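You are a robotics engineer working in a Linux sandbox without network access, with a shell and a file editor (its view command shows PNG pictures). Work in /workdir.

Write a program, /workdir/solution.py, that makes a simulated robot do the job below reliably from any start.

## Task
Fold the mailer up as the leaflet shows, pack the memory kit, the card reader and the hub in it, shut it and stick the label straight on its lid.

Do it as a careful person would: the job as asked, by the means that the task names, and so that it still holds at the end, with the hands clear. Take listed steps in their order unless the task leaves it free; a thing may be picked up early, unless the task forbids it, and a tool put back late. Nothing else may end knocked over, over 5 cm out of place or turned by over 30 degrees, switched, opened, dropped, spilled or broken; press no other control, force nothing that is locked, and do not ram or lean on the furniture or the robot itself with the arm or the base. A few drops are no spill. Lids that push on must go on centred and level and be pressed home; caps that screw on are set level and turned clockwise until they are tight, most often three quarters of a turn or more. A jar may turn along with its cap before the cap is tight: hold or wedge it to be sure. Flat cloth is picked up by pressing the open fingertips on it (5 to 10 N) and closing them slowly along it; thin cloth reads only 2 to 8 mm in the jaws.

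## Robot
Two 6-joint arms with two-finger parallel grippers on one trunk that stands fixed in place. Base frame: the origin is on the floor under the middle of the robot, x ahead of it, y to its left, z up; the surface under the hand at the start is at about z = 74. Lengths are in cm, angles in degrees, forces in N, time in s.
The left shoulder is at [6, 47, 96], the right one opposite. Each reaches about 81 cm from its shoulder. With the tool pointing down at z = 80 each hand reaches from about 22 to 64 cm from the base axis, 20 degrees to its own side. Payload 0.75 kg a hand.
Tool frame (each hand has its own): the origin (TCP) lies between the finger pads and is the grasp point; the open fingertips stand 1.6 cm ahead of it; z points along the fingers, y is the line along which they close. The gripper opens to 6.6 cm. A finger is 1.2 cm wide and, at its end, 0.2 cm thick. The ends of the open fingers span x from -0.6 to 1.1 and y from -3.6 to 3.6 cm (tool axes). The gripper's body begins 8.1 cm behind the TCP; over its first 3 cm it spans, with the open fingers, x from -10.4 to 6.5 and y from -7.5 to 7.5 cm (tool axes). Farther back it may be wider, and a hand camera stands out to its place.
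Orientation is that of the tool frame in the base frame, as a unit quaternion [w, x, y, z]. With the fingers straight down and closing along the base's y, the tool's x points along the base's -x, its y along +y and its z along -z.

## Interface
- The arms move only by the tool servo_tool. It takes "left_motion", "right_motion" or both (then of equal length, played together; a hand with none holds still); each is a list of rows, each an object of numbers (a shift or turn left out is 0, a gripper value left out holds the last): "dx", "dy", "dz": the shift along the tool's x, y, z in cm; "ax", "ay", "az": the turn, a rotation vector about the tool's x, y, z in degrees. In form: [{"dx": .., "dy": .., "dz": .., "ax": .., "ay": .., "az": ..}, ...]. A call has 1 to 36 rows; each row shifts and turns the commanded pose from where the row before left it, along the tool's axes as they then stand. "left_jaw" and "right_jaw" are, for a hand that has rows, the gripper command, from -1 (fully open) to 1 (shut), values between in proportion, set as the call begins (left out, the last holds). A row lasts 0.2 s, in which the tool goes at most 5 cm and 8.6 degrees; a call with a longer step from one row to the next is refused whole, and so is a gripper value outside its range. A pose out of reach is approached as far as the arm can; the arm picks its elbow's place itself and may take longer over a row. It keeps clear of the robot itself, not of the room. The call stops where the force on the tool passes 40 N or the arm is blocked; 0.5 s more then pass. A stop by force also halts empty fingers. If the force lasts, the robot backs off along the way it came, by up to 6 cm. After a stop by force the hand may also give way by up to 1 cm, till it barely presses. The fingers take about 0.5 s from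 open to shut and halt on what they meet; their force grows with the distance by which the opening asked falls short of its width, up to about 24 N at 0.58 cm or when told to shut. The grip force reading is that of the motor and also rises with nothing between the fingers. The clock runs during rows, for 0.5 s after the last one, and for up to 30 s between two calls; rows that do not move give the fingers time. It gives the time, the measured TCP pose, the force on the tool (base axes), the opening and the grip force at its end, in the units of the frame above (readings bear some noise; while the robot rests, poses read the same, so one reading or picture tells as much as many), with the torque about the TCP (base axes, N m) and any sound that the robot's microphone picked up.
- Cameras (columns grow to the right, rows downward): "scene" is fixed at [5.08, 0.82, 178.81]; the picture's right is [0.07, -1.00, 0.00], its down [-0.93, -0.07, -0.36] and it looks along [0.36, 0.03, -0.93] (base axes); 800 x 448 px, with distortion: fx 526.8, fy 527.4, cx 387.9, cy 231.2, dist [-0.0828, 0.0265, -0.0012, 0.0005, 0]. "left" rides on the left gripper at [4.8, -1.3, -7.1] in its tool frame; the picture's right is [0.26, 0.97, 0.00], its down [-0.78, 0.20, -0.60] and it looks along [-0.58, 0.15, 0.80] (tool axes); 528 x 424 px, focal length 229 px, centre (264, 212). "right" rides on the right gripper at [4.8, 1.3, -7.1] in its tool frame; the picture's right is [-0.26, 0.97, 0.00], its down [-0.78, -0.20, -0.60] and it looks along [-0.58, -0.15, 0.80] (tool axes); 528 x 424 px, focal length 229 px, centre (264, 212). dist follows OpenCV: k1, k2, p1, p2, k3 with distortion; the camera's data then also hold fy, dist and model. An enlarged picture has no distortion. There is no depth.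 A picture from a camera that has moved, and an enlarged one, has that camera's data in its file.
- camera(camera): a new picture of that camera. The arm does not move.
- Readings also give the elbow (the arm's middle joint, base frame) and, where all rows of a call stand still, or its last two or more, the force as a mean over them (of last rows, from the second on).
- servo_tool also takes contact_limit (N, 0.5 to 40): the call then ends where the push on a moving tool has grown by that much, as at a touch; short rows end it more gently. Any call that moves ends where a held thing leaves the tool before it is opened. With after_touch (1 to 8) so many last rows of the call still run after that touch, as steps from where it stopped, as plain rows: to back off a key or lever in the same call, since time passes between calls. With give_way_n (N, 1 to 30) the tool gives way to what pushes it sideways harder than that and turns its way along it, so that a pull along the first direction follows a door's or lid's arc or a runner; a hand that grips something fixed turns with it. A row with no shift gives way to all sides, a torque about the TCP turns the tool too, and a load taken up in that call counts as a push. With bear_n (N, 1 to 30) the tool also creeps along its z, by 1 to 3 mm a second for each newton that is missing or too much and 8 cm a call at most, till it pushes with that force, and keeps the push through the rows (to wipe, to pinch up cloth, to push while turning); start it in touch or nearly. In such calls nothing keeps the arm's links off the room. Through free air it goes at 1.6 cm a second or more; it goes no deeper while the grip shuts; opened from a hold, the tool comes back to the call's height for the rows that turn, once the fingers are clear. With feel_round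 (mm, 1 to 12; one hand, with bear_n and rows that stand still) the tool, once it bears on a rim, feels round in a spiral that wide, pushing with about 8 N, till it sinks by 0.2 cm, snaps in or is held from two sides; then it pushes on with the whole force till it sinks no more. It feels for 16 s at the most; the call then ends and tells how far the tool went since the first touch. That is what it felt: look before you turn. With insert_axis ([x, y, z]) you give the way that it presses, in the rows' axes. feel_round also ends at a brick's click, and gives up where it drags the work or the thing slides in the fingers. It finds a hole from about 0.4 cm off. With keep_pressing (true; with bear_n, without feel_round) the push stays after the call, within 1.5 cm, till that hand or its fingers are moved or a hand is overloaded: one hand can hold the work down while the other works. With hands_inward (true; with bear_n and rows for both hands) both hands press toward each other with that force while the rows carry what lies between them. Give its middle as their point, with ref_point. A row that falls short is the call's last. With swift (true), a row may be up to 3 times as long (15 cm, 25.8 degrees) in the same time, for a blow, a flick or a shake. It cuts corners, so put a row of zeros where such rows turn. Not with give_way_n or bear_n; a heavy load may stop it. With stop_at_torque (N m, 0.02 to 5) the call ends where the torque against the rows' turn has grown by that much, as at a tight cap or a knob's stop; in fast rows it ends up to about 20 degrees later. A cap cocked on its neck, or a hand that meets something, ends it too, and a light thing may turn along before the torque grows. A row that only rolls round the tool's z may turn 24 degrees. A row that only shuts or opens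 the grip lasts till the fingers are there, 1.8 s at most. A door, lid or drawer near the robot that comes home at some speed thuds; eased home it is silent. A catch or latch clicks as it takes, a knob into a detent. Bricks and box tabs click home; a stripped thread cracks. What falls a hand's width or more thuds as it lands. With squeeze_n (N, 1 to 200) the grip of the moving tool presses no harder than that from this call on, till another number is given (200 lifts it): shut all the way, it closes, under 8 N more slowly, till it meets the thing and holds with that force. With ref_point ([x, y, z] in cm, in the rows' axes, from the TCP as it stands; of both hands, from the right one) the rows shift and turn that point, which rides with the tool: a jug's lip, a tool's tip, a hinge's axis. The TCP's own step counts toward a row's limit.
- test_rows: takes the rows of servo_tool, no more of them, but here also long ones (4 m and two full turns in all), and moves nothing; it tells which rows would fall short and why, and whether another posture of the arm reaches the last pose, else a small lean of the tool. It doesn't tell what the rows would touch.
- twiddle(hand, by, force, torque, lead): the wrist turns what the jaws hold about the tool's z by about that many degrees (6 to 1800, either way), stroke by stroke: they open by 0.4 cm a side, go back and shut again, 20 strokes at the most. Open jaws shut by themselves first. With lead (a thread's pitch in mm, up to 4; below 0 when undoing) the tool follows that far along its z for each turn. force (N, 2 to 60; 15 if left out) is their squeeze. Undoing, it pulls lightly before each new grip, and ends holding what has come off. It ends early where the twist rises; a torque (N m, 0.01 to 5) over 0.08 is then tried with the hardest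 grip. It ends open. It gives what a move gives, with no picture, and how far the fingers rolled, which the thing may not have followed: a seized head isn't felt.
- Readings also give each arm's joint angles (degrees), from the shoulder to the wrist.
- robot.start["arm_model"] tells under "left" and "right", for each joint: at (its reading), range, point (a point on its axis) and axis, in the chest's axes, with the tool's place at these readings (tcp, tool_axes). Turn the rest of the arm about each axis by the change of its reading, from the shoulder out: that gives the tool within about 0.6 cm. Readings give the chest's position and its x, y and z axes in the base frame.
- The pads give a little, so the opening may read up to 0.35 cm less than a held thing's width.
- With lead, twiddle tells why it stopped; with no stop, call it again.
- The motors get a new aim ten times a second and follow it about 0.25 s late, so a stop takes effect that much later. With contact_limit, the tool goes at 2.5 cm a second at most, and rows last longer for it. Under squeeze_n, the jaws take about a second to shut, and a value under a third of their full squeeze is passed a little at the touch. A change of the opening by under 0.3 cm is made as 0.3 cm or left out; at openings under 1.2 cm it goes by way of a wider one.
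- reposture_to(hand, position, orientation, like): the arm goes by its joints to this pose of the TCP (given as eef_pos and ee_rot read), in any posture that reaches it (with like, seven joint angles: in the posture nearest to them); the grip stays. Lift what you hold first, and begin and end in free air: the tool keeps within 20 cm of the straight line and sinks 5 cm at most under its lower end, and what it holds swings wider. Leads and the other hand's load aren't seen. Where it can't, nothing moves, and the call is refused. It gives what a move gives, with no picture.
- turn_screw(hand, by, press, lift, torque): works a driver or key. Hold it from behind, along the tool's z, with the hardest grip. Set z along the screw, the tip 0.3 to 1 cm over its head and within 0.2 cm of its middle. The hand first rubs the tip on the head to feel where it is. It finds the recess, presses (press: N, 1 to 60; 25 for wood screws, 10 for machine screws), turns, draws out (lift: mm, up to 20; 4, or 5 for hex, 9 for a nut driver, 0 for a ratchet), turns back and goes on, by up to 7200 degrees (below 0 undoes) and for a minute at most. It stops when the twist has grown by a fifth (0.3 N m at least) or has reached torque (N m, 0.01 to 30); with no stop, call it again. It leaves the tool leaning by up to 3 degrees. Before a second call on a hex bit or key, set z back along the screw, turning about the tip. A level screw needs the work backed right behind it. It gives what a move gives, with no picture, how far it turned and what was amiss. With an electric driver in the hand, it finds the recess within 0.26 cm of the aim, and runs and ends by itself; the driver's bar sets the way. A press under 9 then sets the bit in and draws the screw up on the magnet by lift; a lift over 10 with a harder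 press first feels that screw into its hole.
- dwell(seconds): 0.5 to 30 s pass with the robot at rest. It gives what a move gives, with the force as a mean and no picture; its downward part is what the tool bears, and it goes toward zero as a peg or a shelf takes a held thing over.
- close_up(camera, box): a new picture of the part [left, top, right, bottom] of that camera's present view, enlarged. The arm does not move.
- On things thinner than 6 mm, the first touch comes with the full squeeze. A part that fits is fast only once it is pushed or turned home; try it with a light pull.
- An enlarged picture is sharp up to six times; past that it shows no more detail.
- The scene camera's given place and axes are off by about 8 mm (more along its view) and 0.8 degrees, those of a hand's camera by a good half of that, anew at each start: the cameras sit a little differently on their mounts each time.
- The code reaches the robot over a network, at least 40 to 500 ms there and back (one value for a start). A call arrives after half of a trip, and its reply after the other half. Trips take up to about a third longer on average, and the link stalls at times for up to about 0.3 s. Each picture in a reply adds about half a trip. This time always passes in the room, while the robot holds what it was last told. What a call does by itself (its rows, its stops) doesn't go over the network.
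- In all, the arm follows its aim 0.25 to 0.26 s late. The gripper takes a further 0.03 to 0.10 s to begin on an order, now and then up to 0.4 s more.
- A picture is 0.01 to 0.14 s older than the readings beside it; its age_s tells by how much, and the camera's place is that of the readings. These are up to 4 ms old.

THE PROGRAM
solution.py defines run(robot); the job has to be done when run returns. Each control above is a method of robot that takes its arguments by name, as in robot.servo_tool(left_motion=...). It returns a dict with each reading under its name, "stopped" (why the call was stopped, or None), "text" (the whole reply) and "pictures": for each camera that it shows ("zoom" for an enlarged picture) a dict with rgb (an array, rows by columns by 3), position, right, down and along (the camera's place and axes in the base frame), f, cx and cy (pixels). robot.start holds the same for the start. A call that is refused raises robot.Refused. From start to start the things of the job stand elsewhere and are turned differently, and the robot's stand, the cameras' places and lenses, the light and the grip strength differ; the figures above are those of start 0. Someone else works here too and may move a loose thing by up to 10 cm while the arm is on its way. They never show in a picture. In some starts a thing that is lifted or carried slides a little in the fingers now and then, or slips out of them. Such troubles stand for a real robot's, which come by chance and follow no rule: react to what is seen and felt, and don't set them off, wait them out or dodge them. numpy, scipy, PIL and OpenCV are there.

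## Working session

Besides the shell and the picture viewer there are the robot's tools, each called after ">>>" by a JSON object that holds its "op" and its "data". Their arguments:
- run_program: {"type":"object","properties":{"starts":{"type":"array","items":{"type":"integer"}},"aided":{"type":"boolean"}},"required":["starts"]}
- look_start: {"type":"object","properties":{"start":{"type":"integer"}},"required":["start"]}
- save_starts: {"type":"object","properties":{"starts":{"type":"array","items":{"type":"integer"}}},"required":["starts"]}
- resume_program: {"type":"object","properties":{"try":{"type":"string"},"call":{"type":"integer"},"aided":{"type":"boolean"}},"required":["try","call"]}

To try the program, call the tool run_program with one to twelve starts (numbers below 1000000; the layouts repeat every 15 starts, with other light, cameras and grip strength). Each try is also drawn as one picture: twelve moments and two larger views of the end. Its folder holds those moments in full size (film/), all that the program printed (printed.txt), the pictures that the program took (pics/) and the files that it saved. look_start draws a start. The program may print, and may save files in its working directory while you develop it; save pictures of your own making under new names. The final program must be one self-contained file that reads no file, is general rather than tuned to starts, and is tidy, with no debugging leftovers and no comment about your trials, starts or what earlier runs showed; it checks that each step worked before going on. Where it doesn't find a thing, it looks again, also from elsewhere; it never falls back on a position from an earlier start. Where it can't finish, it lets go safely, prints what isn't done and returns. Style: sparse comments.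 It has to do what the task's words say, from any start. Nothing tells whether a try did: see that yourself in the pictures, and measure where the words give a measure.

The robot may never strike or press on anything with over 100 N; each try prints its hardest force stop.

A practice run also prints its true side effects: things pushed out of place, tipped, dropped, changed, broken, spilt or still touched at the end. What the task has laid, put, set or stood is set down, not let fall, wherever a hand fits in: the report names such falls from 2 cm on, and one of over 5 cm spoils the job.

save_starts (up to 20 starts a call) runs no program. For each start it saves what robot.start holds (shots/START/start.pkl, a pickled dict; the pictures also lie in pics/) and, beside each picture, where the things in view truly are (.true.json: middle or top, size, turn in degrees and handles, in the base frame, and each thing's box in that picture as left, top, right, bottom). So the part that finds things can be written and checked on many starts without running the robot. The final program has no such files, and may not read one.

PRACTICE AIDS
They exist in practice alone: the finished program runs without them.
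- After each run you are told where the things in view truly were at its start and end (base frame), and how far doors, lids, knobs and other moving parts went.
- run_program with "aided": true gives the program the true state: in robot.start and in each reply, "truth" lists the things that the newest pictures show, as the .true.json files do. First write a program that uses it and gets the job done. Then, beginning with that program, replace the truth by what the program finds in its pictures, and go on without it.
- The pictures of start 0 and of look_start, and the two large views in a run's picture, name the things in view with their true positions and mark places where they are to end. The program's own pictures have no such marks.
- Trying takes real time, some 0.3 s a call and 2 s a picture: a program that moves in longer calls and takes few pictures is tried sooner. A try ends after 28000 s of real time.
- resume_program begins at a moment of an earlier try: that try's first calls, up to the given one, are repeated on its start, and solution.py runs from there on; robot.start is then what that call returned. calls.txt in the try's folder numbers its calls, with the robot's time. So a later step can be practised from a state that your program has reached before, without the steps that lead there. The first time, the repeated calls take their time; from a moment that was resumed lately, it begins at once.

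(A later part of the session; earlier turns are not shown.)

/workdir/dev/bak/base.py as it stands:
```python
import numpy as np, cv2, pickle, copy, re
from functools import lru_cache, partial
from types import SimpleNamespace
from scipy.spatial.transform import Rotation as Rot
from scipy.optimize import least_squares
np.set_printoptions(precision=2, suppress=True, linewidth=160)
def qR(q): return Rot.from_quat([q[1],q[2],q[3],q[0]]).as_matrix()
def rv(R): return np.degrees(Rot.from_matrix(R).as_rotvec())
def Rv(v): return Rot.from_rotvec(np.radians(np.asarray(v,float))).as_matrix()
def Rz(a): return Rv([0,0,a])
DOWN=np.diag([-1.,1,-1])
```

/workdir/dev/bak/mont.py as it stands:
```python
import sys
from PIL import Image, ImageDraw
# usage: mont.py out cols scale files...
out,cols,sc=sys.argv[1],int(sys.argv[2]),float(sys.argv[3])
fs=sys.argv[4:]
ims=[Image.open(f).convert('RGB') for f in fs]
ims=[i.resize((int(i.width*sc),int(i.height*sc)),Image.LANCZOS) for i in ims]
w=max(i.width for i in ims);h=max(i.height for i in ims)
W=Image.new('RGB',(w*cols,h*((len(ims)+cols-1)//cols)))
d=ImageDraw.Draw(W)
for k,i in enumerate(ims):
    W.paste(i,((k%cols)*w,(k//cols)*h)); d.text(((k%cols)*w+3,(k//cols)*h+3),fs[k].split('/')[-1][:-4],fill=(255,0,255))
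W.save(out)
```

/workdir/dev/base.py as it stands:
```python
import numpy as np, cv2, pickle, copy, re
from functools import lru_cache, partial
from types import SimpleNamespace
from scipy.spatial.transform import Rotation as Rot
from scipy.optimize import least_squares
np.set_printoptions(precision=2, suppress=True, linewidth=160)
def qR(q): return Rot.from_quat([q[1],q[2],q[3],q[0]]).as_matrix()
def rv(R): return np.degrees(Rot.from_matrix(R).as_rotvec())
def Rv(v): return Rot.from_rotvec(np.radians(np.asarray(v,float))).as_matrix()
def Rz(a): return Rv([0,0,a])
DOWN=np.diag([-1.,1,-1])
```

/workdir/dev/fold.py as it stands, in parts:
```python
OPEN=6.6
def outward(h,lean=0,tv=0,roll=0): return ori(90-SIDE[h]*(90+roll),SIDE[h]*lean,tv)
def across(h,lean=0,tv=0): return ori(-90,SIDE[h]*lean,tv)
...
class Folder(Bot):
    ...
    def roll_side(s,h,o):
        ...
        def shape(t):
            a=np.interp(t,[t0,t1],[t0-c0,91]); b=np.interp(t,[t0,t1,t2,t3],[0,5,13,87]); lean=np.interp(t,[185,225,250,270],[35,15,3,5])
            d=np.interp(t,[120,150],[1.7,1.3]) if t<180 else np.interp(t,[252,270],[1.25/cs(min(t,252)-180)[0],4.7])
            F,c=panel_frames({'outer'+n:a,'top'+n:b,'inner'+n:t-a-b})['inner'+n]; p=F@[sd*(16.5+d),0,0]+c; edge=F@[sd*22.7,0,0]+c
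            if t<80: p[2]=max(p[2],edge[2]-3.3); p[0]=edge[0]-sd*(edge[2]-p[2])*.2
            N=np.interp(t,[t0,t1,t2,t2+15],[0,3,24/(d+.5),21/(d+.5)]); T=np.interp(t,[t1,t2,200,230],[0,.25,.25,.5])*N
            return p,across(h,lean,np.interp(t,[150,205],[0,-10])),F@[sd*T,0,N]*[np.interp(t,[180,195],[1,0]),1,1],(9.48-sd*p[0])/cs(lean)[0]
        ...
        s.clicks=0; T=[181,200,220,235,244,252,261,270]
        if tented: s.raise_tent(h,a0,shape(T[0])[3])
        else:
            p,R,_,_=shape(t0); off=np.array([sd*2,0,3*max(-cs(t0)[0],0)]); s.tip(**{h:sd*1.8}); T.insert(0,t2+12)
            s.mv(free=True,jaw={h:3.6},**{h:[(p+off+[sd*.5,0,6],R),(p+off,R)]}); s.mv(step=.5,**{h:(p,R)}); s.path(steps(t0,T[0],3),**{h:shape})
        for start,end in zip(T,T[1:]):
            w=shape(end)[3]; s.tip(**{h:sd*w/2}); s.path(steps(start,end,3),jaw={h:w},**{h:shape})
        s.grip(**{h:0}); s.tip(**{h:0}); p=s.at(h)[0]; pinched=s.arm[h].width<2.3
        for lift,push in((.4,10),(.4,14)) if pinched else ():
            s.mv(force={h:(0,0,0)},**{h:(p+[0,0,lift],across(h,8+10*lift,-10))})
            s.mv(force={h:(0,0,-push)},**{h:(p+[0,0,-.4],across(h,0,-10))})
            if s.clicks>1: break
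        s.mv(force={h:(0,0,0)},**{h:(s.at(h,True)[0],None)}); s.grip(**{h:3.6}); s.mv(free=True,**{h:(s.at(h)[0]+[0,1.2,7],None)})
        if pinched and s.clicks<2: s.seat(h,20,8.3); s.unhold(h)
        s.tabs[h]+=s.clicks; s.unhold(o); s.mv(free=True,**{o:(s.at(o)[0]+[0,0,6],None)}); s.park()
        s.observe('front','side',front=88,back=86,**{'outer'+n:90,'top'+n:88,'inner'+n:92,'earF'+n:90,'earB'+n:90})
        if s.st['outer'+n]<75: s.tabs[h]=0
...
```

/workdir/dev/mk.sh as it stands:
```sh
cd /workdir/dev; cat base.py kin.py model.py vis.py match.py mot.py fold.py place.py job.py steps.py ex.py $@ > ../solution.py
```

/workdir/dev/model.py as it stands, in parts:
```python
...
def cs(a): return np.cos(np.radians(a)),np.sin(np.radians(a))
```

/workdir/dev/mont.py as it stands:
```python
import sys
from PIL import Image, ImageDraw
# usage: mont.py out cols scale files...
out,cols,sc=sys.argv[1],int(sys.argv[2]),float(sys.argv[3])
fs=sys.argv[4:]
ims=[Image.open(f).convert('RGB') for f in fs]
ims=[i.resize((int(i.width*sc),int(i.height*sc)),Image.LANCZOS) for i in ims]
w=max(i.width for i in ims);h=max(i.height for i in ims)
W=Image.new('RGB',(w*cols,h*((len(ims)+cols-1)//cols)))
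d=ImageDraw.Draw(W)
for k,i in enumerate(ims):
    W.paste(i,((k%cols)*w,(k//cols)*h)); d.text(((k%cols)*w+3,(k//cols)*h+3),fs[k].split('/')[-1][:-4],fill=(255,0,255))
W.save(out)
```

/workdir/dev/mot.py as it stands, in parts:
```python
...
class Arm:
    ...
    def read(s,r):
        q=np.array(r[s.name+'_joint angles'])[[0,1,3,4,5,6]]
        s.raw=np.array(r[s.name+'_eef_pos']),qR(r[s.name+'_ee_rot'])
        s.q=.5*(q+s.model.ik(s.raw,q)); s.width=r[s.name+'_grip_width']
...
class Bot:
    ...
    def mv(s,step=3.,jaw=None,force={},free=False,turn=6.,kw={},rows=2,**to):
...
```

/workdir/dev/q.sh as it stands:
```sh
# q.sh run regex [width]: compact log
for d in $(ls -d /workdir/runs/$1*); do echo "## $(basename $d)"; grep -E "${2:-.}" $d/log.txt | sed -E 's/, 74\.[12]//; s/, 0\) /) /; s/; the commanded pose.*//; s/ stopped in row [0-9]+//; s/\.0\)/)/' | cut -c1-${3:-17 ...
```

```bash
cd /workdir/dev; cat v4.py v6.py; sh q.sh 093 'grip roll_side|seat (left|right) other width 0|roll_side t|square_walls t' 150 | grep -v "^## 093_start122" | sed -E 's/ ear[FB][LR]=[0-9()]+//g; s/ d\([^)]*\)//; s/ +/ /g; s/seat (left|right) other width.*/SEAT/' | awk '/^##/{print ""; printf "%s",$2; next} /grip/{printf " |g%s",$3; next} /SEAT/{printf " SEAT"; next} /square/{printf "\n   sq %s %s",$6,$7; next} {printf " ->"; for(i=6;i<=NF;i++) printf " %s",$i; printf "\n  "}' | grep -v '^ *$' | cut -c1-170 | head -70; grep -E "^== .*\[15\]" /workdir/runs/093_start{128,134,127}/log.txt | head -20 | cut -c15-
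```

```text
exec(open('/workdir/dev/data.py').read())
ims=[]; cols=int(sys.argv[1])
for spec in sys.argv[2:]:
    name,i,*k=spec.split(':'); r=Run(name)
    o=r.obs[int(i)] if i.lstrip('-').isdigit() else [o for o in r.obs if o.why==i.split('#')[0]][int(i.split('#')[1])]
    V=r.views(o); ims+=[V[int(j)].pic['rgb'] for j in (k[0].split(',') if k else range(len(V)))]
show(ims,cols,.8)
exec(open('/workdir/dev/data.py').read())
ims=[]; cols=int(sys.argv[1])
for spec in sys.argv[2:]:
    name,why,i=spec.split(':'); r=Run(name); n=[k for k,v in r.raw.items() if v[2]==why][int(i)]; v=r.view(n); ims.append(v.pic['rgb'])
    if os.environ.get('M'):
        a,b,_=v.maps(item_colours); ims.append(np.uint8(255*np.dstack([a,b*.6,v.maps(hues)[0]])))
show(ims,cols,float(os.environ.get('S',.8)))
093_start120
   sq front=85 back=82 |g1.66 -> front=(88) back=(88) outerL=90 topL=80(88) innerL=99(92)
   |g1.78 -> front=(89) back=(89) outerR=90 topR=81(88) innerR=98(82) topL=95(88) innerL=85(
093_start121
   sq front=84 back=90 |g1.81 -> front=88 back=(89) outerL=90 topL=83(94) innerL=96(92)
   |g1.70 -> front=(89) back=(89) outerR=90 topR=83 innerR=96(89) topL=94 innerL=85
   sq front=85 back=76
   sq front=85 back=84 |g0.88 SEAT -> front=(85) back=(85) outerL=51 topL=35 innerL=70
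   |g0.87 SEAT -> front=(84) back=(86) outerL=52 topL=35 innerL=72
   |g0.87 SEAT -> front=(84) back=(86) outerL=52 topL=35(41) innerL=73(68)
   |g0.88 SEAT -> front=84 back=(85) outerL=52 topL=35(40) innerL=73(68)
   |g0.87 SEAT -> front=(84) back=(85) outerL=52 topL=35(40) innerL=73(69)
   |g0.00 SEAT -> front=85 back=(85) outerL=21 topL=66(47) innerL=25(44)
093_start123
   sq front=86 back=88 |g1.76 -> front=(88) back=(89) outerL=90 topL=81(88) innerL=98(89)
   |g1.84 -> front=(89) back=(90) outerR=90 topR=83(79) innerR=96(92) topL=95(88) innerL=85(
093_start124
   sq front=85 back=89 |g1.92 -> front=88 back=(89) outerL=90 topL=82(88) innerL=97(92)
   |g1.81 -> front=(89) back=(90) outerR=90 topR=95(76) innerR=86(92) topL=90 innerL=89(86)
093_start125
   sq front=86 back=90
   sq front=86 back=90 |g1.76 -> front=(88) back=(89) outerL=90 topL=82(88) innerL=97(92)
   |g1.71 -> front=(88) back=(88) outerR=51 topR=56 innerR=62 topL=95(88) innerL=85(92)
   |g0.90 -> front=(89) back=(89) outerR=90 topR=80(86) innerR=99(83)
093_start126
   sq front=86 back=88 |g1.81 -> front=88 back=(88) outerL=90 topL=82(88) innerL=98(92)
   |g1.78 -> front=(89) back=(89) outerR=90 topR=82(88) innerR=97(86) topL=95(88) innerL=85(
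093_start127
   sq front=85 back=91 |g1.69 -> front=(88) back=(89) outerL=90 topL=81(88) innerL=98(89)
   |g1.75 -> front=(89) back=(90) outerR=90 topR=80(89) innerR=99(83) topL=94(88) innerL=86
093_start128
   sq front=86 back=85 |g1.73 -> front=(88) back=(88) outerL=90 topL=82(88) innerL=97(92)
   |g1.70 -> front=(89) back=(89) outerR=90 topR=80(73) innerR=100(87) topL=94(85) innerL=8
093_start129
   sq front=87 back=80 |g0.89 SEAT -> front=(88) back=(88) outerL=90 topL=80(94) innerL=99(92)
   |g1.76 -> front=(89) back=(89) outerR=90 topR=82(88) innerR=97(86) topL=95 innerL=86(89)
093_start132
   sq front=85 back=90 |g1.69 -> front=(88) back=(90) outerL=90 topL=83(88) innerL=96(92)
   |g1.71 -> front=(89) back=(89) outerR=90 topR=82 innerR=98(89) topL=94(85) innerL=86(92)
093_start134
   sq front=89 back=91 |g1.94 -> front=(88) back=(91) outerL=90 topL=82(96) innerL=97(92)
   |g1.75 -> front=(89) back=(90) outerR=90 topR=80 innerR=99(86) topL=94 innerL=86(92)
093_start128/log.txt:== 22 [15] shutting the lid call 623 t968
093_start128/log.txt:== 23 [15] shutting the lid call 646 t1004
093_start128/log.txt:== 24 [15] shutting the lid call 668 t1043
093_start128/log.txt:== 25 [15] shutting the lid call 691 t1083
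093_start128/log.txt:== 26 [15] shutting the lid call 713 t1123
093_start128/log.txt:== 27 [15] shutting the lid call 743 t1169
093_start128/log.txt:== 28 [15] shutting the lid call 776 t1212
093_start134/log.txt:== 22 [15] shutting the lid call 669 t1315
093_start134/log.txt:== 23 [15] shutting the lid call 691 t1361
093_start134/log.txt:== 24 [15] shutting the lid call 714 t1410
093_start127/log.txt:== 22 [15] shutting the lid call 668 t1119
093_start127/log.txt:== 23 [15] shutting the lid call 705 t1178
093_start127/log.txt:== 24 [15] shutting the lid call 738 t1234
093_start127/log.txt:== 25 [15] shutting the lid call 768 t1284
```

```bash
cd /workdir/dev; cat > cfg.py <<'E'
ORACLE=False; RESUME=['093_start122']; WATCH=('roll_side','mv:roll_side','mv:seat'); PEEK=('scene','right'); MORE=1; EVERY=8
ZOOM=lambda s,t:([-7,0,4],22)
E
sh mk.sh cfg.py
```

```text
(no output)
```

>>> {"op": "resume_program", "data": {"try": "runs/093_start122", "call": 405, "aided": true}}

```text
start 122: the program ran to its end; ended at 899 s after 111 calls; force stops 0; side effects: none; picture: runs/094_start122/film.png
truly, at the start (base frame, cm): mailer middle [32.4, 0.1, 74.1], turned -95.0 degrees; memory kit middle [29.2, 39.7, 75.2], turned 102.0 degrees; mailer inside top [32.8, 0.1, 74.3], turned -95.0 degrees; card reader middle [36.6, 41.2, 75.2], turned 102.0 degrees; hub middle [44.1, 42.7, 75.2], turned 102.0 degrees; label middle [35.8, -39.3, 81.5], turned -52.0 degrees; mailer back wall middle [41.1, -0.6, 74.1], turned to -0.0 degrees (shut 90.0, open 0.0); mailer right outer wall middle [31.4, -12.4, 74.1], turned to -0.0 degrees (shut 90.0, open 0.0); mailer right back ear middle [40.0, -11.9, 74.1], turned to 0.0 degrees (shut 90.0, open 0.0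); mailer front wall middle [23.8, 0.8, 74.1], turned to 0.0 degrees (shut 90.0, open 0.0); mailer right wall top middle [31.1, -16.0, 74.1], turned to 0.0 degrees (shut 90.0, open 0.0); mailer right front ear middle [23.0, -10.5, 74.1], turned to -0.0 degrees (shut 90.0, open 0.0); order tray middle [36.6, 41.2, 74.4], turned 102.0 degrees; mailer lid middle [49.5, -1.2, 74.1], turned to -0.0 degrees (shut 90.0, open 0.0); mailer right inner wall middle [30.9, -19.5, 74.1], turned to 0.0 degrees (shut 90.0, open 0.0); mailer right lid wing middle [48.7, -11.8, 74.1], turned to 0.0 degrees (shut 90.0, open 0.0)
truly, at the end (base frame, cm): mailer middle [37.8, -1.0, 74.1], turned -94.0 degrees; memory kit middle [29.2, 39.7, 75.2], turned 102.0 degrees; mailer inside top [38.2, -1.0, 74.3], turned -94.0 degrees; card reader middle [36.6, 41.2, 75.2], turned 102.0 degrees; hub middle [44.1, 42.7, 75.2], turned 102.0 degrees; label middle [35.8, -39.3, 81.5], turned -52.0 degrees; mailer left wall top middle [38.7, 12.4, 79.6], turned to 34.0 degrees (shut 90.0, open 0.0); mailer left inner wall middle [38.5, 9.3, 80.8], turned to 78.5 degrees (shut 90.0, open 0.0); mailer left lid wing middle [48.0, 8.9, 84.5], turned to -0.8 degrees (shut 90.0, open 0.0); mailer right lid wing middle [46.5, -12.2, 84.5], turned to 0.1 degrees (shut 90.0, open 0.0); mailer left outer wall middle [38.5, 10.4, 76.7], turned to 51.6 degrees (shut 90.0, open 0.0); mailer right front ear middle [33.9, -10.0, 77.5], turned to 82.8 degrees (shut 90.0, open 0.0); mailer left front ear middle [35.1, 8.1, 77.5], turned to 92.3 degrees (shut 90.0, open 0.0); mailer left back ear middle [41.7, 7.7, 77.5], turned to 90.4 degrees (shut 90.0, open 0.0); mailer right back ear middle [40.5, -10.2,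 77.5], turned to 88.7 degrees (shut 90.0, open 0.0); mailer right wall top middle [36.7, -17.1, 74.2], turned to 0.2 degrees (shut 90.0, open 0.0)
truly, parts that move: mailer back wall turns from 90 (shut) to 0 (open) degrees: -0 at the start, -0 to 114.3 on the way, 84.8 at the end; mailer right outer wall turns from 90 (shut) to 0 (open) degrees: -0 at the start, -1.2 to 0.5 on the way, 0 at the end; mailer right back ear turns from 90 (shut) to 0 (open) degrees: 0 at the start, -45.8 to 162.6 on the way, 88.7 at the end; mailer front wall turns from 90 (shut) to 0 (open) degrees: 0 at the start, 0 to 142.5 on the way, 85.1 at the end; mailer right wall top turns from 90 (shut) to 0 (open) degrees: 0 at the start, 0 to 0.3 on the way, 0.2 at the end; mailer right front ear turns from 90 (shut) to 0 (open) degrees: -0 at the start, -16.8 to 172 on the way, 82.8 at the end; mailer lid turns from 90 (shut) to 0 (open) degrees: -0 at the start, -84.7 to 88.2 on the way, -36.6 at the end; mailer right inner wall turns from 90 (shut) to 0 (open) degrees: 0 at the start, 0 to 0.1 on the way, 0 at the end
```

```bash
cd /workdir/dev; sh q.sh 094 '.' 220 | sed -E 's/ right\[.*//; s/\| l/| /; s/  +/ /g'; ls /workdir/runs/094_start122/pics | head -5;  ls /workdir/runs/094_start122/pics | wc -l
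```

```text
## 094_start122
resume 093_start122 14 1.6
== 14 [7] locking the left side wall call 405 t754
 . roll_side (38.2, -1.2, -94) earFR=84 outerL=33 | [-19.7 -0.1 6. ][ 0.1 -0.1 -0.2][0 3 3] r[ 4.4 -0.7 0.3][ 0.1 -0.1 0. ][ 3 0 21]
 . roll_side (38.2, -1.3, -94) outerL=30 topL=4 innerL=30 | [-17.7 0.2 6.3][0.1 0.2 0.1][-4 -8 4] r[ 4.3 -0.6 0.3][ 0. -0. 0.][ 2 0 22]
 . roll_side 87 (38.2, -1.3, -94) outerL=57 innerL=27 | [-13.4 0.3 8.1][0.2 0.3 0.3][-4 -5 0] r[ 4.4 -0.7 0.3][ 0.1 -0.1 0. ][ 2 -1 23]
 . roll_side 114 (38.2, -1.3, -94) outerL=79 | [-10.1 0.1 8.8][0.1 0.1 0.1][-6 -6 2] r[ 4.3 -0.6 0.3][ 0. -0. 0.][ 2 0 24]
 . roll_side 140 (38.2, -1.3, -94) outerL=90 topL=11 innerL=41 | [-7.8 0.1 8.3][0.3 0.1 0. ][-7 -5 4] r[ 4.3 -0.6 0.3][ 0. -0. 0.][ 2 0 23]
 . roll_side 164 (38.1, -1.3, -94) topL=26 innerL=57 earFL=97 earBL=95 | [-7.1 -0.5 7.5][ 0.6 -0.5 -0.2][3 7 4] r[ 4.3 -0.6 0.3][ 0. -0. 0.][ 1 0 22]
 . roll_side 181 (38.1, -1.3, -94) innerL=81 earFL=92 earBL=90 | [-7.3 -0.5 6.9][ 0.2 -0.5 -0.3][3 4 5] r[ 4.3 -0.6 0.3][ 0. -0. 0.][ 0 0 23]
 . roll_side 200 (38.1, -1.3, -94) outerL=87 innerL=110 earFL=90 | [-7.5 -0.4 5.9][-0.2 -0.4 -0.8][-2 -3 2] r[ 4.3 -0.7 0.3][ 0. -0.1 -0. ][ 1 1 23]
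 . roll_side 220 (38.1, -1.3, -94) outerL=90 innerL=127 | [-7.4 -0.5 4.8][-0.2 -0.5 -1. ][-4 -5 4] r[ 4.3 -0.7 0.3][ 0. -0.1 -0. ][ 2 1 24]
 . roll_side 235 (38.1, -1.2, -94) innerL=130 | [-7.2 -0.4 4.2][-0.1 -0.4 -0.8][-6 -6 4] r[ 4.4 -0.7 0.3][ 0.1 -0.1 -0. ][ 1 1 23]
 . roll_side 244 (38.1, -1.2, -94) | [-7.1 -0.3 3.8][ 0. -0.3 -0.4][-5 -6 4] r[ 4.3 -0.7 0.3][ 0. -0. 0.][ 0 0 23]
 . roll_side 252 (38.1, -1.2, -94) topL=28 | [-7. -0.1 3. ][ 0.2 -0.1 0.2][-6 -7 8] r[ 4.3 -0.6 0.3][ 0. -0. 0.][ 0 1 22]
 !! 450 roll_side (left hand): the held thing left the tool
 . roll_side 261 (38.2, -1.2, -94) topL=42 innerL=126 | [-7.5 0.1 2.6][0.2 0.1 0.2][ 9 8 -5] r[ 4.3 -0.6 0.3][ 0. -0. 0.][-5 3 18]
 . roll_side 270 (38.2, -1.2, -94) topL=53 innerL=123 | [-8.1 0.1 2.6][0.3 0.1 0.6][9 6 1] r[ 4.3 -0.6 0.3][ 0. -0. 0.][-6 3 18]
 . roll_side (38.2, -1.2, -94) topL=58 | [-8.3 0.1 2.6][0.2 0.1 0.6][5 3 1] r[ 4.3 -0.6 0.3][ 0. -0. -0.][-4 2 17]
 grip roll_side 0.86 [0.2 0.1 0.6]
 . roll_side (38.0, -1.1, -95) topL=52 | [-8.7 0.1 2.5][0.2 0.1 0.2][12 10 -3] r[ 4.2 -0.9 0.3][-0.1 -0.3 0. ][-3 2 17]
 . roll_side (37.9, -1.0, -94) topL=60 innerL=120 | [-9. -0. 2.4][-0.1 -0.1 0.9][-13 -11 19] r[ 4.1 -0.9 0.3][-0.2 -0.3 0. ][-4 2 17]
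 . roll_side (37.9, -1.0, -94) topL=52 innerL=122 | [-8.7 -0.1 2.5][ 0.2 -0.1 0.1][11 7 -8] r[ 4.2 -1. 0.3][-0.1 -0.4 0. ][-3 1 18]
 . roll_side (37.8, -1.0, -94) topL=60 innerL=119 | [-9.1 -0.1 2.4][-0.1 -0.1 0.8][-12 -10 22] r[ 4.1 -1. 0.3][-0.2 -0.4 0. ][-5 1 16]
 . roll_side (37.8, -1.0, -94) | [-9.1 -0.2 2.3][ 0. -0.1 -0. ][ 10 9 -11] r[ 4.1 -1. 0.3][-0.2 -0.4 0. ][-3 -1 17]
 . roll_side (37.8, -1.0, -94) topL=46 innerL=111 | [-8.8 -0.2 3. ][ 0.2 -0.1 0.7][ 9 6 -4] r[ 4.1 -1. 0.3][-0.2 -0.4 0. ][-3 0 17]
 . roll_side (37.8, -1.0, -94) outerL=52 topL=34 innerL=78 | [-9.1 1.1 10. ][-0.1 0. 0.6][ 0 -1 -5] r[ 4.1 -1. 0.3][-0.2 -0.4 0. ][-1 1 16]
 seat left other width 0.00 lag [-0.19 -0.44 0.03]
 . seat (37.8, -1.0, -94) | [-8.2 0.1 11.5][0.1 0.1 0.4][-3 -7 2] r[ 4.1 -1. 0.3][-0.2 -0.4 0. ][-2 0 16]
 . seat (37.8, -1.0, -94) | [-8.2 0.1 11.3][0.1 0.1 0.3][-3 -7 2] r[ 4.1 -1. 0.3][-0.2 -0.4 0. ][-1 0 18]
 . seat (37.8, -1.0, -94) | [-8.2 0.2 8.4][0.1 0.2 0.1][-1 -3 3] r[ 4.1 -1. 0.3][-0.2 -0.4 0. ][-2 0 17]
 . seat (37.8, -1.0, -94) innerL=84 | [-8.1 0.2 7.4][0.2 0.2 0.4][-3 -7 6] r[ 4.1 -1. 0.3][-0.2 -0.4 0. ][-2 1 17]
 . seat (37.8, -1.0, -94) outerL=58 earFL=99 earBL=105 | [-8.2 0.6 7.2][0.1 0.6 0.2][-2 -2 22] r[ 4.1 -1. 0.3][-0.2 -0.4 0. ][-3 2 16]
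 . roll_side (37.8, -1.0, -94) outerL=52 innerL=78 earFL=92 earBL=90 | [-8.2 0.2 10. ][ 0.1 0.2 -0. ][ 2 4 -3] r[ 4. -0.7 9.6][-0.3 -0.1 0.3][ 1 0 -4]
 roll_side t891 (37.8, -1.0, -94) d(0.2 0.0 -0.0) front=(85) back=(85) outerL=52 topL=34(50) innerL=78(63) earFL=92(96) earBL=90(96)
STUCK more
455_zoom.json
455_zoom.png
466_zoom.json
466_zoom.png
467_right.json
136
```

```bash
cd /workdir/runs/094_start122/pics; ls *zoom.png | head -12 | tr '\n' ' '; python /workdir/dev/mont.py /tmp/a.png 3 0.7 $(ls *zoom.png | sed -n '5p;6p;7p;8p;9p;15p'); python /workdir/dev/mont.py /tmp/b.png 3 0.9 $(ls *right.png | sed -n '4p;5p;6p')
```

```text
455_zoom.png 466_zoom.png 469_zoom.png 472_zoom.png 475_zoom.png 478_zoom.png 481_zoom.png 484_zoom.png 487_zoom.png 490_zoom.png 493_zoom.png 496_zoom.png 
```

View /tmp/a.png

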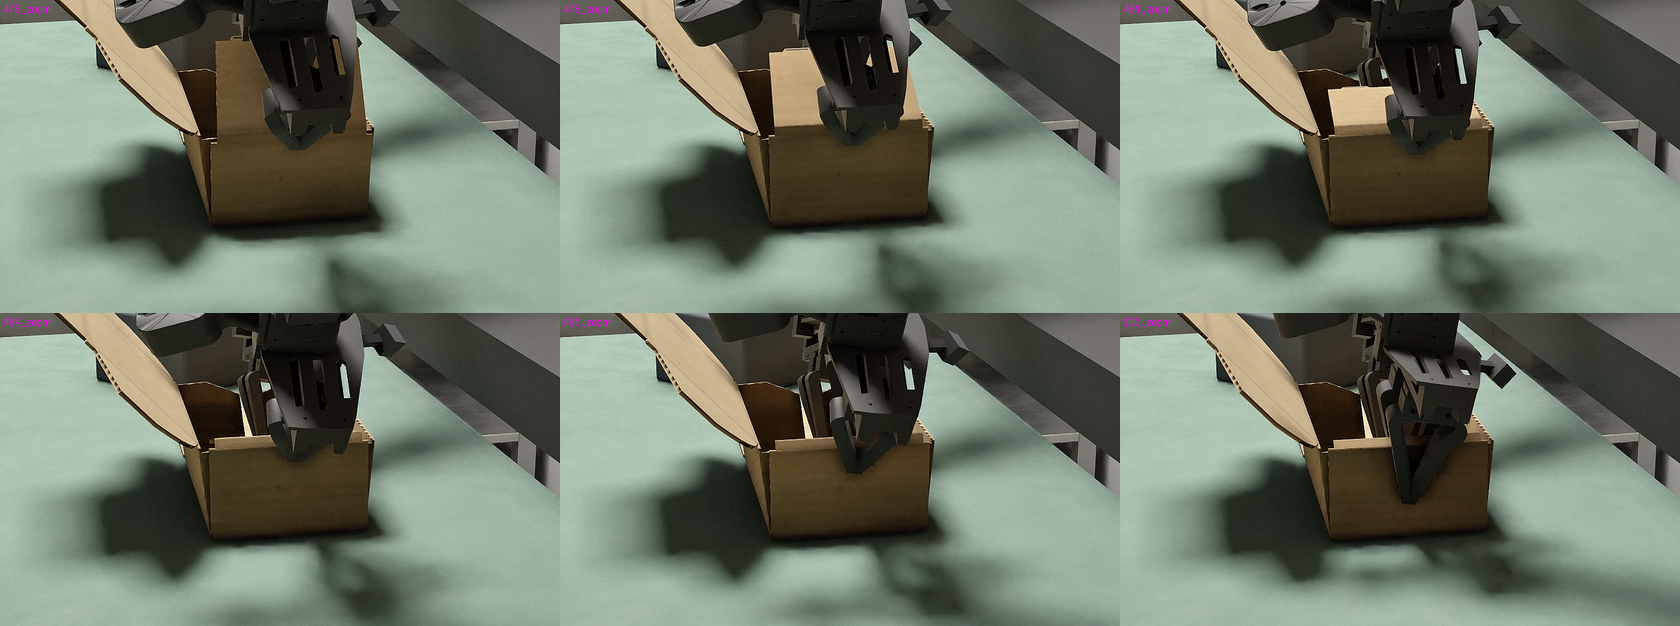

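```bash
cd /workdir/dev; python - <<'E'
f=open('fold.py').read()
f=f.replace("d=np.interp(t,[120,150],[1.7,1.3]) if t<180 else np.interp(t,[252,270],[1.25/cs(min(t,252)-180)[0],4.7])","d=np.interp(t,[95,118],[1.7,1.1]) if t<180 else np.interp(t,[252,270],[np.interp(t,[200,235],[1.1,1.25])/cs(min(t,252)-180)[0],4.7])")
open('fold.py','w').write(f)
E
cat > cfg.py <<'E'
ORACLE=False; RESUME=['093_start122']; WATCH=('roll_side',); PEEK=('scene',); MORE=1; EVERY=4
ZOOM=lambda s,t:([-7,0,4],22)
E
sh mk.sh cfg.py
cat > w.sh <<'E'
sh /workdir/dev/q.sh $1 '.' 220 | sed -E 's/ r\[.*//; s/\| l/| /; s/  +/ /g; s/\([0-9.]+, [-0-9.]+, (-[0-9]+)\)/(\1)/'
E
```

```text
(no output)
```

>>> {"op": "resume_program", "data": {"try": "runs/093_start122", "call": 405, "aided": true}}

```text
start 122: the program ran to its end; ended at 867 s after 64 calls; force stops 0; side effects: none; picture: runs/095_start122/film.png
truly, at the start (base frame, cm): mailer middle [32.4, 0.1, 74.1], turned -95.0 degrees; memory kit middle [29.2, 39.7, 75.2], turned 102.0 degrees; mailer inside top [32.8, 0.1, 74.3], turned -95.0 degrees; card reader middle [36.6, 41.2, 75.2], turned 102.0 degrees; hub middle [44.1, 42.7, 75.2], turned 102.0 degrees; label middle [35.8, -39.3, 81.5], turned -52.0 degrees; mailer back wall middle [41.1, -0.6, 74.1], turned to -0.0 degrees (shut 90.0, open 0.0); mailer right outer wall middle [31.4, -12.4, 74.1], turned to -0.0 degrees (shut 90.0, open 0.0); mailer right back ear middle [40.0, -11.9, 74.1], turned to 0.0 degrees (shut 90.0, open 0.0); mailer front wall middle [23.8, 0.8, 74.1], turned to 0.0 degrees (shut 90.0, open 0.0); mailer right wall top middle [31.1, -16.0, 74.1], turned to 0.0 degrees (shut 90.0, open 0.0); mailer right front ear middle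 [23.0, -10.5, 74.1], turned to -0.0 degrees (shut 90.0, open 0.0); order tray middle [36.6, 41.2, 74.4], turned 102.0 degrees; mailer lid middle [49.5, -1.2, 74.1], turned to -0.0 degrees (shut 90.0, open 0.0); mailer right inner wall middle [30.9, -19.5, 74.1], turned to 0.0 degrees (shut 90.0, open 0.0); mailer right lid wing middle [48.7, -11.8, 74.1], turned to 0.0 degrees (shut 90.0, open 0.0)
truly, at the end (base frame, cm): mailer middle [38.1, -1.3, 74.1], turned -94.0 degrees; memory kit middle [29.2, 39.7, 75.2], turned 102.0 degrees; mailer inside top [38.5, -1.3, 74.3], turned -94.0 degrees; card reader middle [36.6, 41.2, 75.2], turned 102.0 degrees; hub middle [44.1, 42.7, 75.2], turned 102.0 degrees; label middle [35.8, -39.3, 81.5], turned -52.0 degrees; mailer left wall top middle [38.6, 7.7, 80.7], turned to 80.0 degrees (shut 90.0, open 0.0); mailer right lid wing middle [46.3, -12.4, 84.7], turned to 0.1 degrees (shut 90.0, open 0.0); mailer left lid wing middle [47.7, 8.7, 84.7], turned to -0.8 degrees (shut 90.0, open 0.0); mailer right front ear middle [34.3, -10.2, 77.4], turned to 86.0 degrees (shut 90.0, open 0.0); mailer left outer wall middle [38.6, 8.1, 77.4], turned to 89.6 degrees (shut 90.0, open 0.0); mailer left front ear middle [35.5, 7.9, 77.4], turned to 89.5 degrees (shut 90.0, open 0.0); mailer left inner wall middle [38.6, 7.4, 77.6], turned to 99.3 degrees (shut 90.0, open 0.0); mailer right back ear middle [40.6, -10.5, 77.4], turned to 88.7 degrees (shut 90.0, open 0.0); mailer right wall top middle [37.0, -17.4, 74.2], turned to 0.2 degrees (shut 90.0, open 0.0); mailer left back ear middle [41.8, 7.5, 77.4], turned to 89.5 degrees (shut 90.0, open 0.0)
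truly, parts that move: mailer back wall turns from 90 (shut) to 0 (open) degrees: -0 at the start, -0 to 87.7 on the way, 87.7 at the end; mailer right outer wall turns from 90 (shut) to 0 (open) degrees: -0 at the start, -0 to 0.1 on the way, 0 at the end; mailer right back ear turns from 90 (shut) to 0 (open) degrees: 0 at the start, 0 to 88.8 on the way, 88.7 at the end; mailer front wall turns from 90 (shut) to 0 (open) degrees: 0 at the start, 0 to 87.7 on the way, 87.7 at the end; mailer right wall top turns from 90 (shut) to 0 (open) degrees: 0 at the start, 0 to 0.2 on the way, 0.2 at the end; mailer right front ear turns from 90 (shut) to 0 (open) degrees: -0 at the start, -0 to 91.6 on the way, 86 at the end; mailer lid turns from 90 (shut) to 0 (open) degrees: -0 at the start, -36.6 to -0 on the way, -36.6 at the end; mailer right inner wall turns from 90 (shut) to 0 (open) degrees: 0 at the start, 0 to 0 on the way, 0 at the end
```

```bash
cd /workdir/dev; sh w.sh 095
```

```text
## 095_start122
resume 093_start122 14 1.6
== 14 [7] locking the left side wall call 405 t754
 . roll_side 75 (-94) earFR=86 outerL=46 | [-15.4 0.2 8. ][-0.1 0.2 -0. ][ 0 -1 -5]
 . roll_side 90 (-94) outerL=58 | [-13.3 0.3 8.1][-0. 0.3 0.1][-3 -3 -2]
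 . roll_side 105 (-94) outerL=71 | [-11.4 0.2 8.5][0. 0.2 0.1][-6 -6 2]
 . roll_side 117 (-94) outerL=81 | [-10. -0.1 8.4][ 0.1 -0.1 0.1][-6 -6 2]
 . roll_side 129 (-94) outerL=90 | [-8.6 0. 8.3][0.1 0. 0. ][-7 -7 3]
 . roll_side 140 (-94) topL=12 innerL=40 earFL=100 earBL=97 | [-8.1 0. 8. ][ 0.3 0. -0.1][-8 -5 5]
 . roll_side 152 (-94) topL=20 innerL=43 earFL=110 earBL=104 | [-7.7 0. 7.8][ 0.4 0. -0.1][-3 6 8]
 . roll_side 164 (-94) topL=31 innerL=45 | [-7.5 -0. 7.5][ 0.4 -0. -0.2][2 8 5]
 . roll_side 181 (-94) outerL=87 topL=69 earFL=92 earBL=90 | [-7.8 -0.2 6.7][-0.2 -0.2 -0.6][3 7 4]
 . roll_side 200 (-94) topL=79 earBL=95 | [-7.6 -0.2 6.4][-0.1 -0.2 -0.3][-3 -2 5]
 . roll_side 220 (-94) topL=93 innerL=56 earFL=89 earBL=90 | [-7.4 -0.3 5.1][-0.1 -0.3 -0.7][-3 -4 6]
 . roll_side 235 (-94) innerL=60 | [-7.2 -0.4 4.4][ 0. -0.4 -0.6][-5 -4 5]
 . roll_side 244 (-94) innerL=63 | [-7.1 -0.2 3.9][ 0.1 -0.2 -0.3][-5 -6 4]
 . roll_side 252 (-94) innerL=68 | [-7. -0. 2.9][ 0.2 -0. 0. ][-5 -5 3]
 . roll_side 261 (-94) topL=88 innerL=78 | [-7.4 -0. 2.9][ 0.3 -0. 0.5][7 4 3]
 . roll_side 270 (-94) topL=80 innerL=89 | [-7.9 0. 2.9][0.5 0. 0.9][4 2 7]
 grip roll_side 1.58 [0.5 0. 0.9]
 !! 452 roll_side heard: click, click
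 roll_side t860 (-94) d(0.1 0.0 0.2) front=88 back=(88) outerL=90 topL=80(93) innerL=99(92) earFL=90 earBL=90
STUCK more
```

```bash
cd /workdir/dev; python - <<'E'
f=open('fold.py').read()
f=f.replace("d=np.interp(t,[95,118],[1.7,1.1]) if t<180 else np.interp(t,[252,270],[np.interp(t,[200,235],[1.1,1.25])/cs","d=np.interp(t,[95,118],[1.7,D0]) if t<180 else np.interp(t,[252,270],[np.interp(t,[200,235],[D0,1.25])/cs")
f=f.replace('''        for lift,push in((.4,10),(.4,14)) if pinched else ():
            s.mv(force={h:(0,0,0)},**{h:(p+[0,0,lift],across(h,8+10*lift,-10))})
            s.mv(force={h:(0,0,-push)},**{h:(p+[0,0,-.4],across(h,0,-10))})
''','''        for lift,lean,push in((.4,0,10),(.4,0,14),(0,-12,14),(0,-22,16)) if pinched else ():
            s.mv(force={h:(0,0,-5*(not lift))},**{h:(p+[0,0,lift],across(h,12,-10))})
            s.mv(force={h:(0,0,-push)},turn=4,**{h:(p+[0,0,-.4],across(h,lean,-10))})
''')
f=f.replace("OPEN=6.6\n","OPEN=6.6; D0=1.1\n")
open('fold.py','w').write(f)
E
cat > cfg.py <<'E'
ORACLE=False; RESUME=['093_start122']; WATCH=('mv:roll_side',); PEEK=('scene',); MORE=1; EVERY=4; D0=1.9
ZOOM=lambda s,t:([-7,0,4],22)
E
sh mk.sh cfg.py
```

```text
(no output)
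```

>>> {"op": "resume_program", "data": {"try": "runs/093_start122", "call": 405, "aided": true}}

```text
start 122: the program ran to its end; ended at 859 s after 52 calls; force stops 0; side effects: none; picture: runs/096_start122/film.png
truly, at the start (base frame, cm): mailer middle [32.4, 0.1, 74.1], turned -95.0 degrees; memory kit middle [29.2, 39.7, 75.2], turned 102.0 degrees; mailer inside top [32.8, 0.1, 74.3], turned -95.0 degrees; card reader middle [36.6, 41.2, 75.2], turned 102.0 degrees; hub middle [44.1, 42.7, 75.2], turned 102.0 degrees; label middle [35.8, -39.3, 81.5], turned -52.0 degrees; mailer back wall middle [41.1, -0.6, 74.1], turned to -0.0 degrees (shut 90.0, open 0.0); mailer right outer wall middle [31.4, -12.4, 74.1], turned to -0.0 degrees (shut 90.0, open 0.0); mailer right back ear middle [40.0, -11.9, 74.1], turned to 0.0 degrees (shut 90.0, open 0.0); mailer front wall middle [23.8, 0.8, 74.1], turned to 0.0 degrees (shut 90.0, open 0.0); mailer right wall top middle [31.1, -16.0, 74.1], turned to 0.0 degrees (shut 90.0, open 0.0); mailer right front ear middle [23.0, -10.5, 74.1], turned to -0.0 degrees (shut 90.0, open 0.0); order tray middle [36.6, 41.2, 74.4], turned 102.0 degrees; mailer lid middle [49.5, -1.2, 74.1], turned to -0.0 degrees (shut 90.0, open 0.0); mailer right inner wall middle [30.9, -19.5, 74.1], turned to 0.0 degrees (shut 90.0, open 0.0); mailer right lid wing middle [48.7, -11.8, 74.1], turned to 0.0 degrees (shut 90.0, open 0.0)
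truly, at the end (base frame, cm): mailer middle [38.2, -1.2, 74.1], turned -94.0 degrees; memory kit middle [29.2, 39.7, 75.2], turned 102.0 degrees; mailer inside top [38.6, -1.3, 74.3], turned -94.0 degrees; card reader middle [36.6, 41.2, 75.2], turned 102.0 degrees; hub middle [44.1, 42.7, 75.2], turned 102.0 degrees; label middle [35.8, -39.3, 81.5], turned -52.0 degrees; mailer left wall top middle [38.7, 7.8, 80.7], turned to 81.1 degrees (shut 90.0, open 0.0); mailer right lid wing middle [46.4, -12.4, 84.7], turned to 0.1 degrees (shut 90.0, open 0.0); mailer left lid wing middle [47.8, 8.8, 84.7], turned to -0.8 degrees (shut 90.0, open 0.0); mailer right front ear middle [34.4, -10.3, 77.3], turned to 83.3 degrees (shut 90.0, open 0.0); mailer left outer wall middle [38.7, 8.1, 77.4], turned to 89.6 degrees (shut 90.0, open 0.0); mailer left front ear middle [35.6, 7.9, 77.4], turned to 89.5 degrees (shut 90.0, open 0.0); mailer left inner wall middle [38.7, 7.4, 77.6], turned to 98.2 degrees (shut 90.0, open 0.0); mailer right back ear middle [40.7, -10.5, 77.4], turned to 88.8 degrees (shut 90.0, open 0.0); mailer left back ear middle [41.8, 7.6, 77.4], turned to 89.5 degrees (shut 90.0, open 0.0); mailer right wall top middle [37.1, -17.4, 74.2], turned to 0.2 degrees (shut 90.0, open 0.0)
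truly, parts that move: mailer back wall turns from 90 (shut) to 0 (open) degrees: -0 at the start, -0 to 87.8 on the way, 87.8 at the end; mailer right outer wall turns from 90 (shut) to 0 (open) degrees: -0 at the start, -0 to 0.1 on the way, 0.1 at the end; mailer right back ear turns from 90 (shut) to 0 (open) degrees: 0 at the start, 0 to 88.8 on the way, 88.8 at the end; mailer front wall turns from 90 (shut) to 0 (open) degrees: 0 at the start, 0 to 87.8 on the way, 87.8 at the end; mailer right wall top turns from 90 (shut) to 0 (open) degrees: 0 at the start, 0 to 0.2 on the way, 0.2 at the end; mailer right front ear turns from 90 (shut) to 0 (open) degrees: -0 at the start, -0 to 91.6 on the way, 83.3 at the end; mailer lid turns from 90 (shut) to 0 (open) degrees: -0 at the start, -36.6 to -0 on the way, -36.6 at the end; mailer right inner wall turns from 90 (shut) to 0 (open) degrees: 0 at the start, 0 to 0 on the way, 0 at the end
```

```bash
cd /workdir/dev; sh w.sh 096
```

```text
## 096_start122
resume 093_start122 14 1.6
== 14 [7] locking the left side wall call 405 t754
 . roll_side (-94) earFR=84 outerL=33 | [-19.7 -0.1 6. ][ 0.1 -0.1 -0.2][0 1 4]
 . roll_side (-94) innerL=28 | [-17.7 0.2 6.3][0. 0.2 0.1][-4 -8 3]
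 . roll_side (-94) outerL=89 topL=80 innerL=88 earFL=89 | [-8. 0. 3.][0.4 0. 1. ][3 1 8]
 grip roll_side 1.61 [0.4 0. 1. ]
 . roll_side (-94) topL=68 innerL=107 | [-8.7 0. 3. ][0.3 0. 0.7][8 4 5]
 . roll_side (-94) topL=72 | [-8.9 0.1 2.8][0.1 0.1 1.3][-14 -13 27]
 . roll_side (-94) topL=62 innerL=114 | [-8.7 0.1 2.8][0.3 0.1 0.5][8 3 0]
 !! 435 roll_side heard: click, click
 . roll_side (-94) back=86 topL=82 innerL=99 | [-8.8 0.2 2.6][0.1 0.2 1.1][-11 -10 27]
 . roll_side (-94) | [-8.9 0.1 2.6][-0. -0.1 -0. ][-2 -2 -9]
 . roll_side (-94) | [-8.9 0.1 2.7][-0.1 -0.1 0.1][-1 -1 -4]
 . roll_side (-94) | [-9. 1.6 9.4][-0.2 0.2 -0.2][-1 -1 -5]
 . roll_side (-94) | [-9. 1.6 9.6][-0.1 0.3 0. ][ 0 0 -4]
 roll_side t852 (-94) d(0.2 -0.0 0.3) front=88 back=(88) outerL=90 topL=81(93) innerL=98 earFL=90 earBL=90
STUCK more
```

```bash
cd /workdir/dev; sed -i 's/d=np.interp(t,\[95,118\],\[1.7,D0\])/d=np.interp(t,T0,[1.7,D0])/; s/D0=1.1$/D0=1.1; T0=[95,118]/' fold.py
cat > cfg.py <<'E'
ORACLE=False; RESUME=['093_start122']; WATCH=('mv:roll_side',); PEEK=('scene',); MORE=1; EVERY=4; D0=1.2; T0=[125,165]
ZOOM=lambda s,t:([-7,0,4],22)
E
sh mk.sh cfg.py
```

```text
(no output)
```

>>> {"op": "resume_program", "data": {"try": "runs/093_start122", "call": 405, "aided": true}}

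```text
start 122: the program ran to its end; ended at 864 s after 57 calls; force stops 0; side effects: none; picture: runs/097_start122/film.png
truly, at the start (base frame, cm): mailer middle [32.4, 0.1, 74.1], turned -95.0 degrees; memory kit middle [29.2, 39.7, 75.2], turned 102.0 degrees; mailer inside top [32.8, 0.1, 74.3], turned -95.0 degrees; card reader middle [36.6, 41.2, 75.2], turned 102.0 degrees; hub middle [44.1, 42.7, 75.2], turned 102.0 degrees; label middle [35.8, -39.3, 81.5], turned -52.0 degrees; mailer back wall middle [41.1, -0.6, 74.1], turned to -0.0 degrees (shut 90.0, open 0.0); mailer right outer wall middle [31.4, -12.4, 74.1], turned to -0.0 degrees (shut 90.0, open 0.0); mailer right back ear middle [40.0, -11.9, 74.1], turned to 0.0 degrees (shut 90.0, open 0.0); mailer front wall middle [23.8, 0.8, 74.1], turned to 0.0 degrees (shut 90.0, open 0.0); mailer right wall top middle [31.1, -16.0, 74.1], turned to 0.0 degrees (shut 90.0, open 0.0); mailer right front ear middle [23.0, -10.5, 74.1], turned to -0.0 degrees (shut 90.0, open 0.0); order tray middle [36.6, 41.2, 74.4], turned 102.0 degrees; mailer lid middle [49.5, -1.2, 74.1], turned to -0.0 degrees (shut 90.0, open 0.0); mailer right inner wall middle [30.9, -19.5, 74.1], turned to 0.0 degrees (shut 90.0, open 0.0); mailer right lid wing middle [48.7, -11.8, 74.1], turned to 0.0 degrees (shut 90.0, open 0.0)
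truly, at the end (base frame, cm): mailer middle [38.6, -1.3, 74.1], turned -94.0 degrees; memory kit middle [29.2, 39.7, 75.2], turned 102.0 degrees; mailer inside top [39.0, -1.3, 74.3], turned -94.0 degrees; card reader middle [36.6, 41.2, 75.2], turned 102.0 degrees; hub middle [44.1, 42.7, 75.2], turned 102.0 degrees; label middle [35.8, -39.3, 81.5], turned -52.0 degrees; mailer left wall top middle [39.3, 7.7, 80.7], turned to 79.4 degrees (shut 90.0, open 0.0); mailer right lid wing middle [46.7, -12.6, 84.7], turned to 0.1 degrees (shut 90.0, open 0.0); mailer left lid wing middle [48.3, 8.6, 84.7], turned to -0.8 degrees (shut 90.0, open 0.0); mailer right front ear middle [34.7, -10.6, 77.3], turned to 77.0 degrees (shut 90.0, open 0.0); mailer left outer wall middle [39.3, 8.0, 77.4], turned to 89.6 degrees (shut 90.0, open 0.0); mailer left front ear middle [36.1, 7.9, 77.4], turned to 89.5 degrees (shut 90.0, open 0.0); mailer left inner wall middle [39.2, 7.3, 77.6], turned to 99.9 degrees (shut 90.0, open 0.0); mailer right back ear middle [41.0, -10.6, 77.4], turned to 88.7 degrees (shut 90.0, open 0.0); mailer right wall top middle [37.4, -17.4, 74.2], turned to 0.1 degrees (shut 90.0, open 0.0); mailer right inner wall middle [37.1, -21.0, 74.3], turned to -0.0 degrees (shut 90.0, open 0.0)
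truly, parts that move: mailer back wall turns from 90 (shut) to 0 (open) degrees: -0 at the start, -0 to 87.7 on the way, 87.7 at the end; mailer right outer wall turns from 90 (shut) to 0 (open) degrees: -0 at the start, -0 to 1.1 on the way, 0.6 at the end; mailer right back ear turns from 90 (shut) to 0 (open) degrees: 0 at the start, 0 to 88.8 on the way, 88.7 at the end; mailer front wall turns from 90 (shut) to 0 (open) degrees: 0 at the start, 0 to 87.8 on the way, 87.8 at the end; mailer right wall top turns from 90 (shut) to 0 (open) degrees: 0 at the start, 0 to 0.2 on the way, 0.1 at the end; mailer right front ear turns from 90 (shut) to 0 (open) degrees: -0 at the start, -0 to 91.6 on the way, 77 at the end; mailer lid turns from 90 (shut) to 0 (open) degrees: -0 at the start, -36.6 to -0 on the way, -36.5 at the end; mailer right inner wall turns from 90 (shut) to 0 (open) degrees: 0 at the start, 0 to 0 on the way, -0 at the end
```

```bash
cd /workdir/dev; sh w.sh 097
```

```text
## 097_start122
resume 093_start122 14 1.6
== 14 [7] locking the left side wall call 405 t754
 . roll_side (-94) earFR=86 outerL=33 | [-19.7 -0.1 6. ][ 0.1 -0.1 -0.2][0 2 4]
 . roll_side (-94) innerL=27 | [-17.7 0.4 6.3][0.1 0.4 0. ][-4 -5 3]
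 !! 419 roll_side (left hand): the held thing left the tool
 . roll_side (-94) outerL=89 topL=84 innerL=82 earFL=89 | [-7.9 0.3 3.5][0.5 0.3 1.6][3 0 9]
 grip roll_side 1.58 [0.5 0.3 1.6]
 . roll_side (-94) topL=71 innerL=103 | [-8.6 0.4 3.6][0.4 0.3 1.2][6 4 3]
 . roll_side (-94) innerL=108 | [-8.6 0.4 3.4][0.3 0.4 1.9][-14 -12 25]
 . roll_side (-94) topL=58 innerL=117 | [-8.5 0.4 3.5][0.5 0.4 1.1][11 8 -1]
 . roll_side (-94) topL=76 innerL=104 | [-8.7 0.4 3.3][0.2 0.4 1.8][-13 -12 29]
 . roll_side (-94) topL=70 innerL=107 | [-8.5 0.4 3.3][0.4 0.4 1.4][6 4 7]
 !! 440 roll_side heard: click, click
 . roll_side (-94) earFR=84 topL=80 innerL=100 | [-8.7 0.8 3.1][0.2 0.8 1.5][-23 -15 24]
 . roll_side (38.6, -1.4, 74.3, -94.0, 1) | [-8.7 1. 3.4][-0. 0.2 0.4][-11 -6 -8]
 . roll_side (-94) front=88 back=88 earFR=77 | [-8.7 1.2 3.7][0. 0.4 0.6][-2 -2 -3]
 . roll_side (-94) | [-8.7 2.2 10.5][0.1 0.2 0.4][-1 -1 -4]
 . roll_side (-94) | [-8.8 2.4 10.9][-0.1 0.4 0.8][ 0 0 -3]
 roll_side t857 (-94) d(0.2 0.0 -0.5) front=88 back=(88) earFR=77 outerL=90 topL=79(92) innerL=100(92) earFL=90 earBL=90
STUCK more
```

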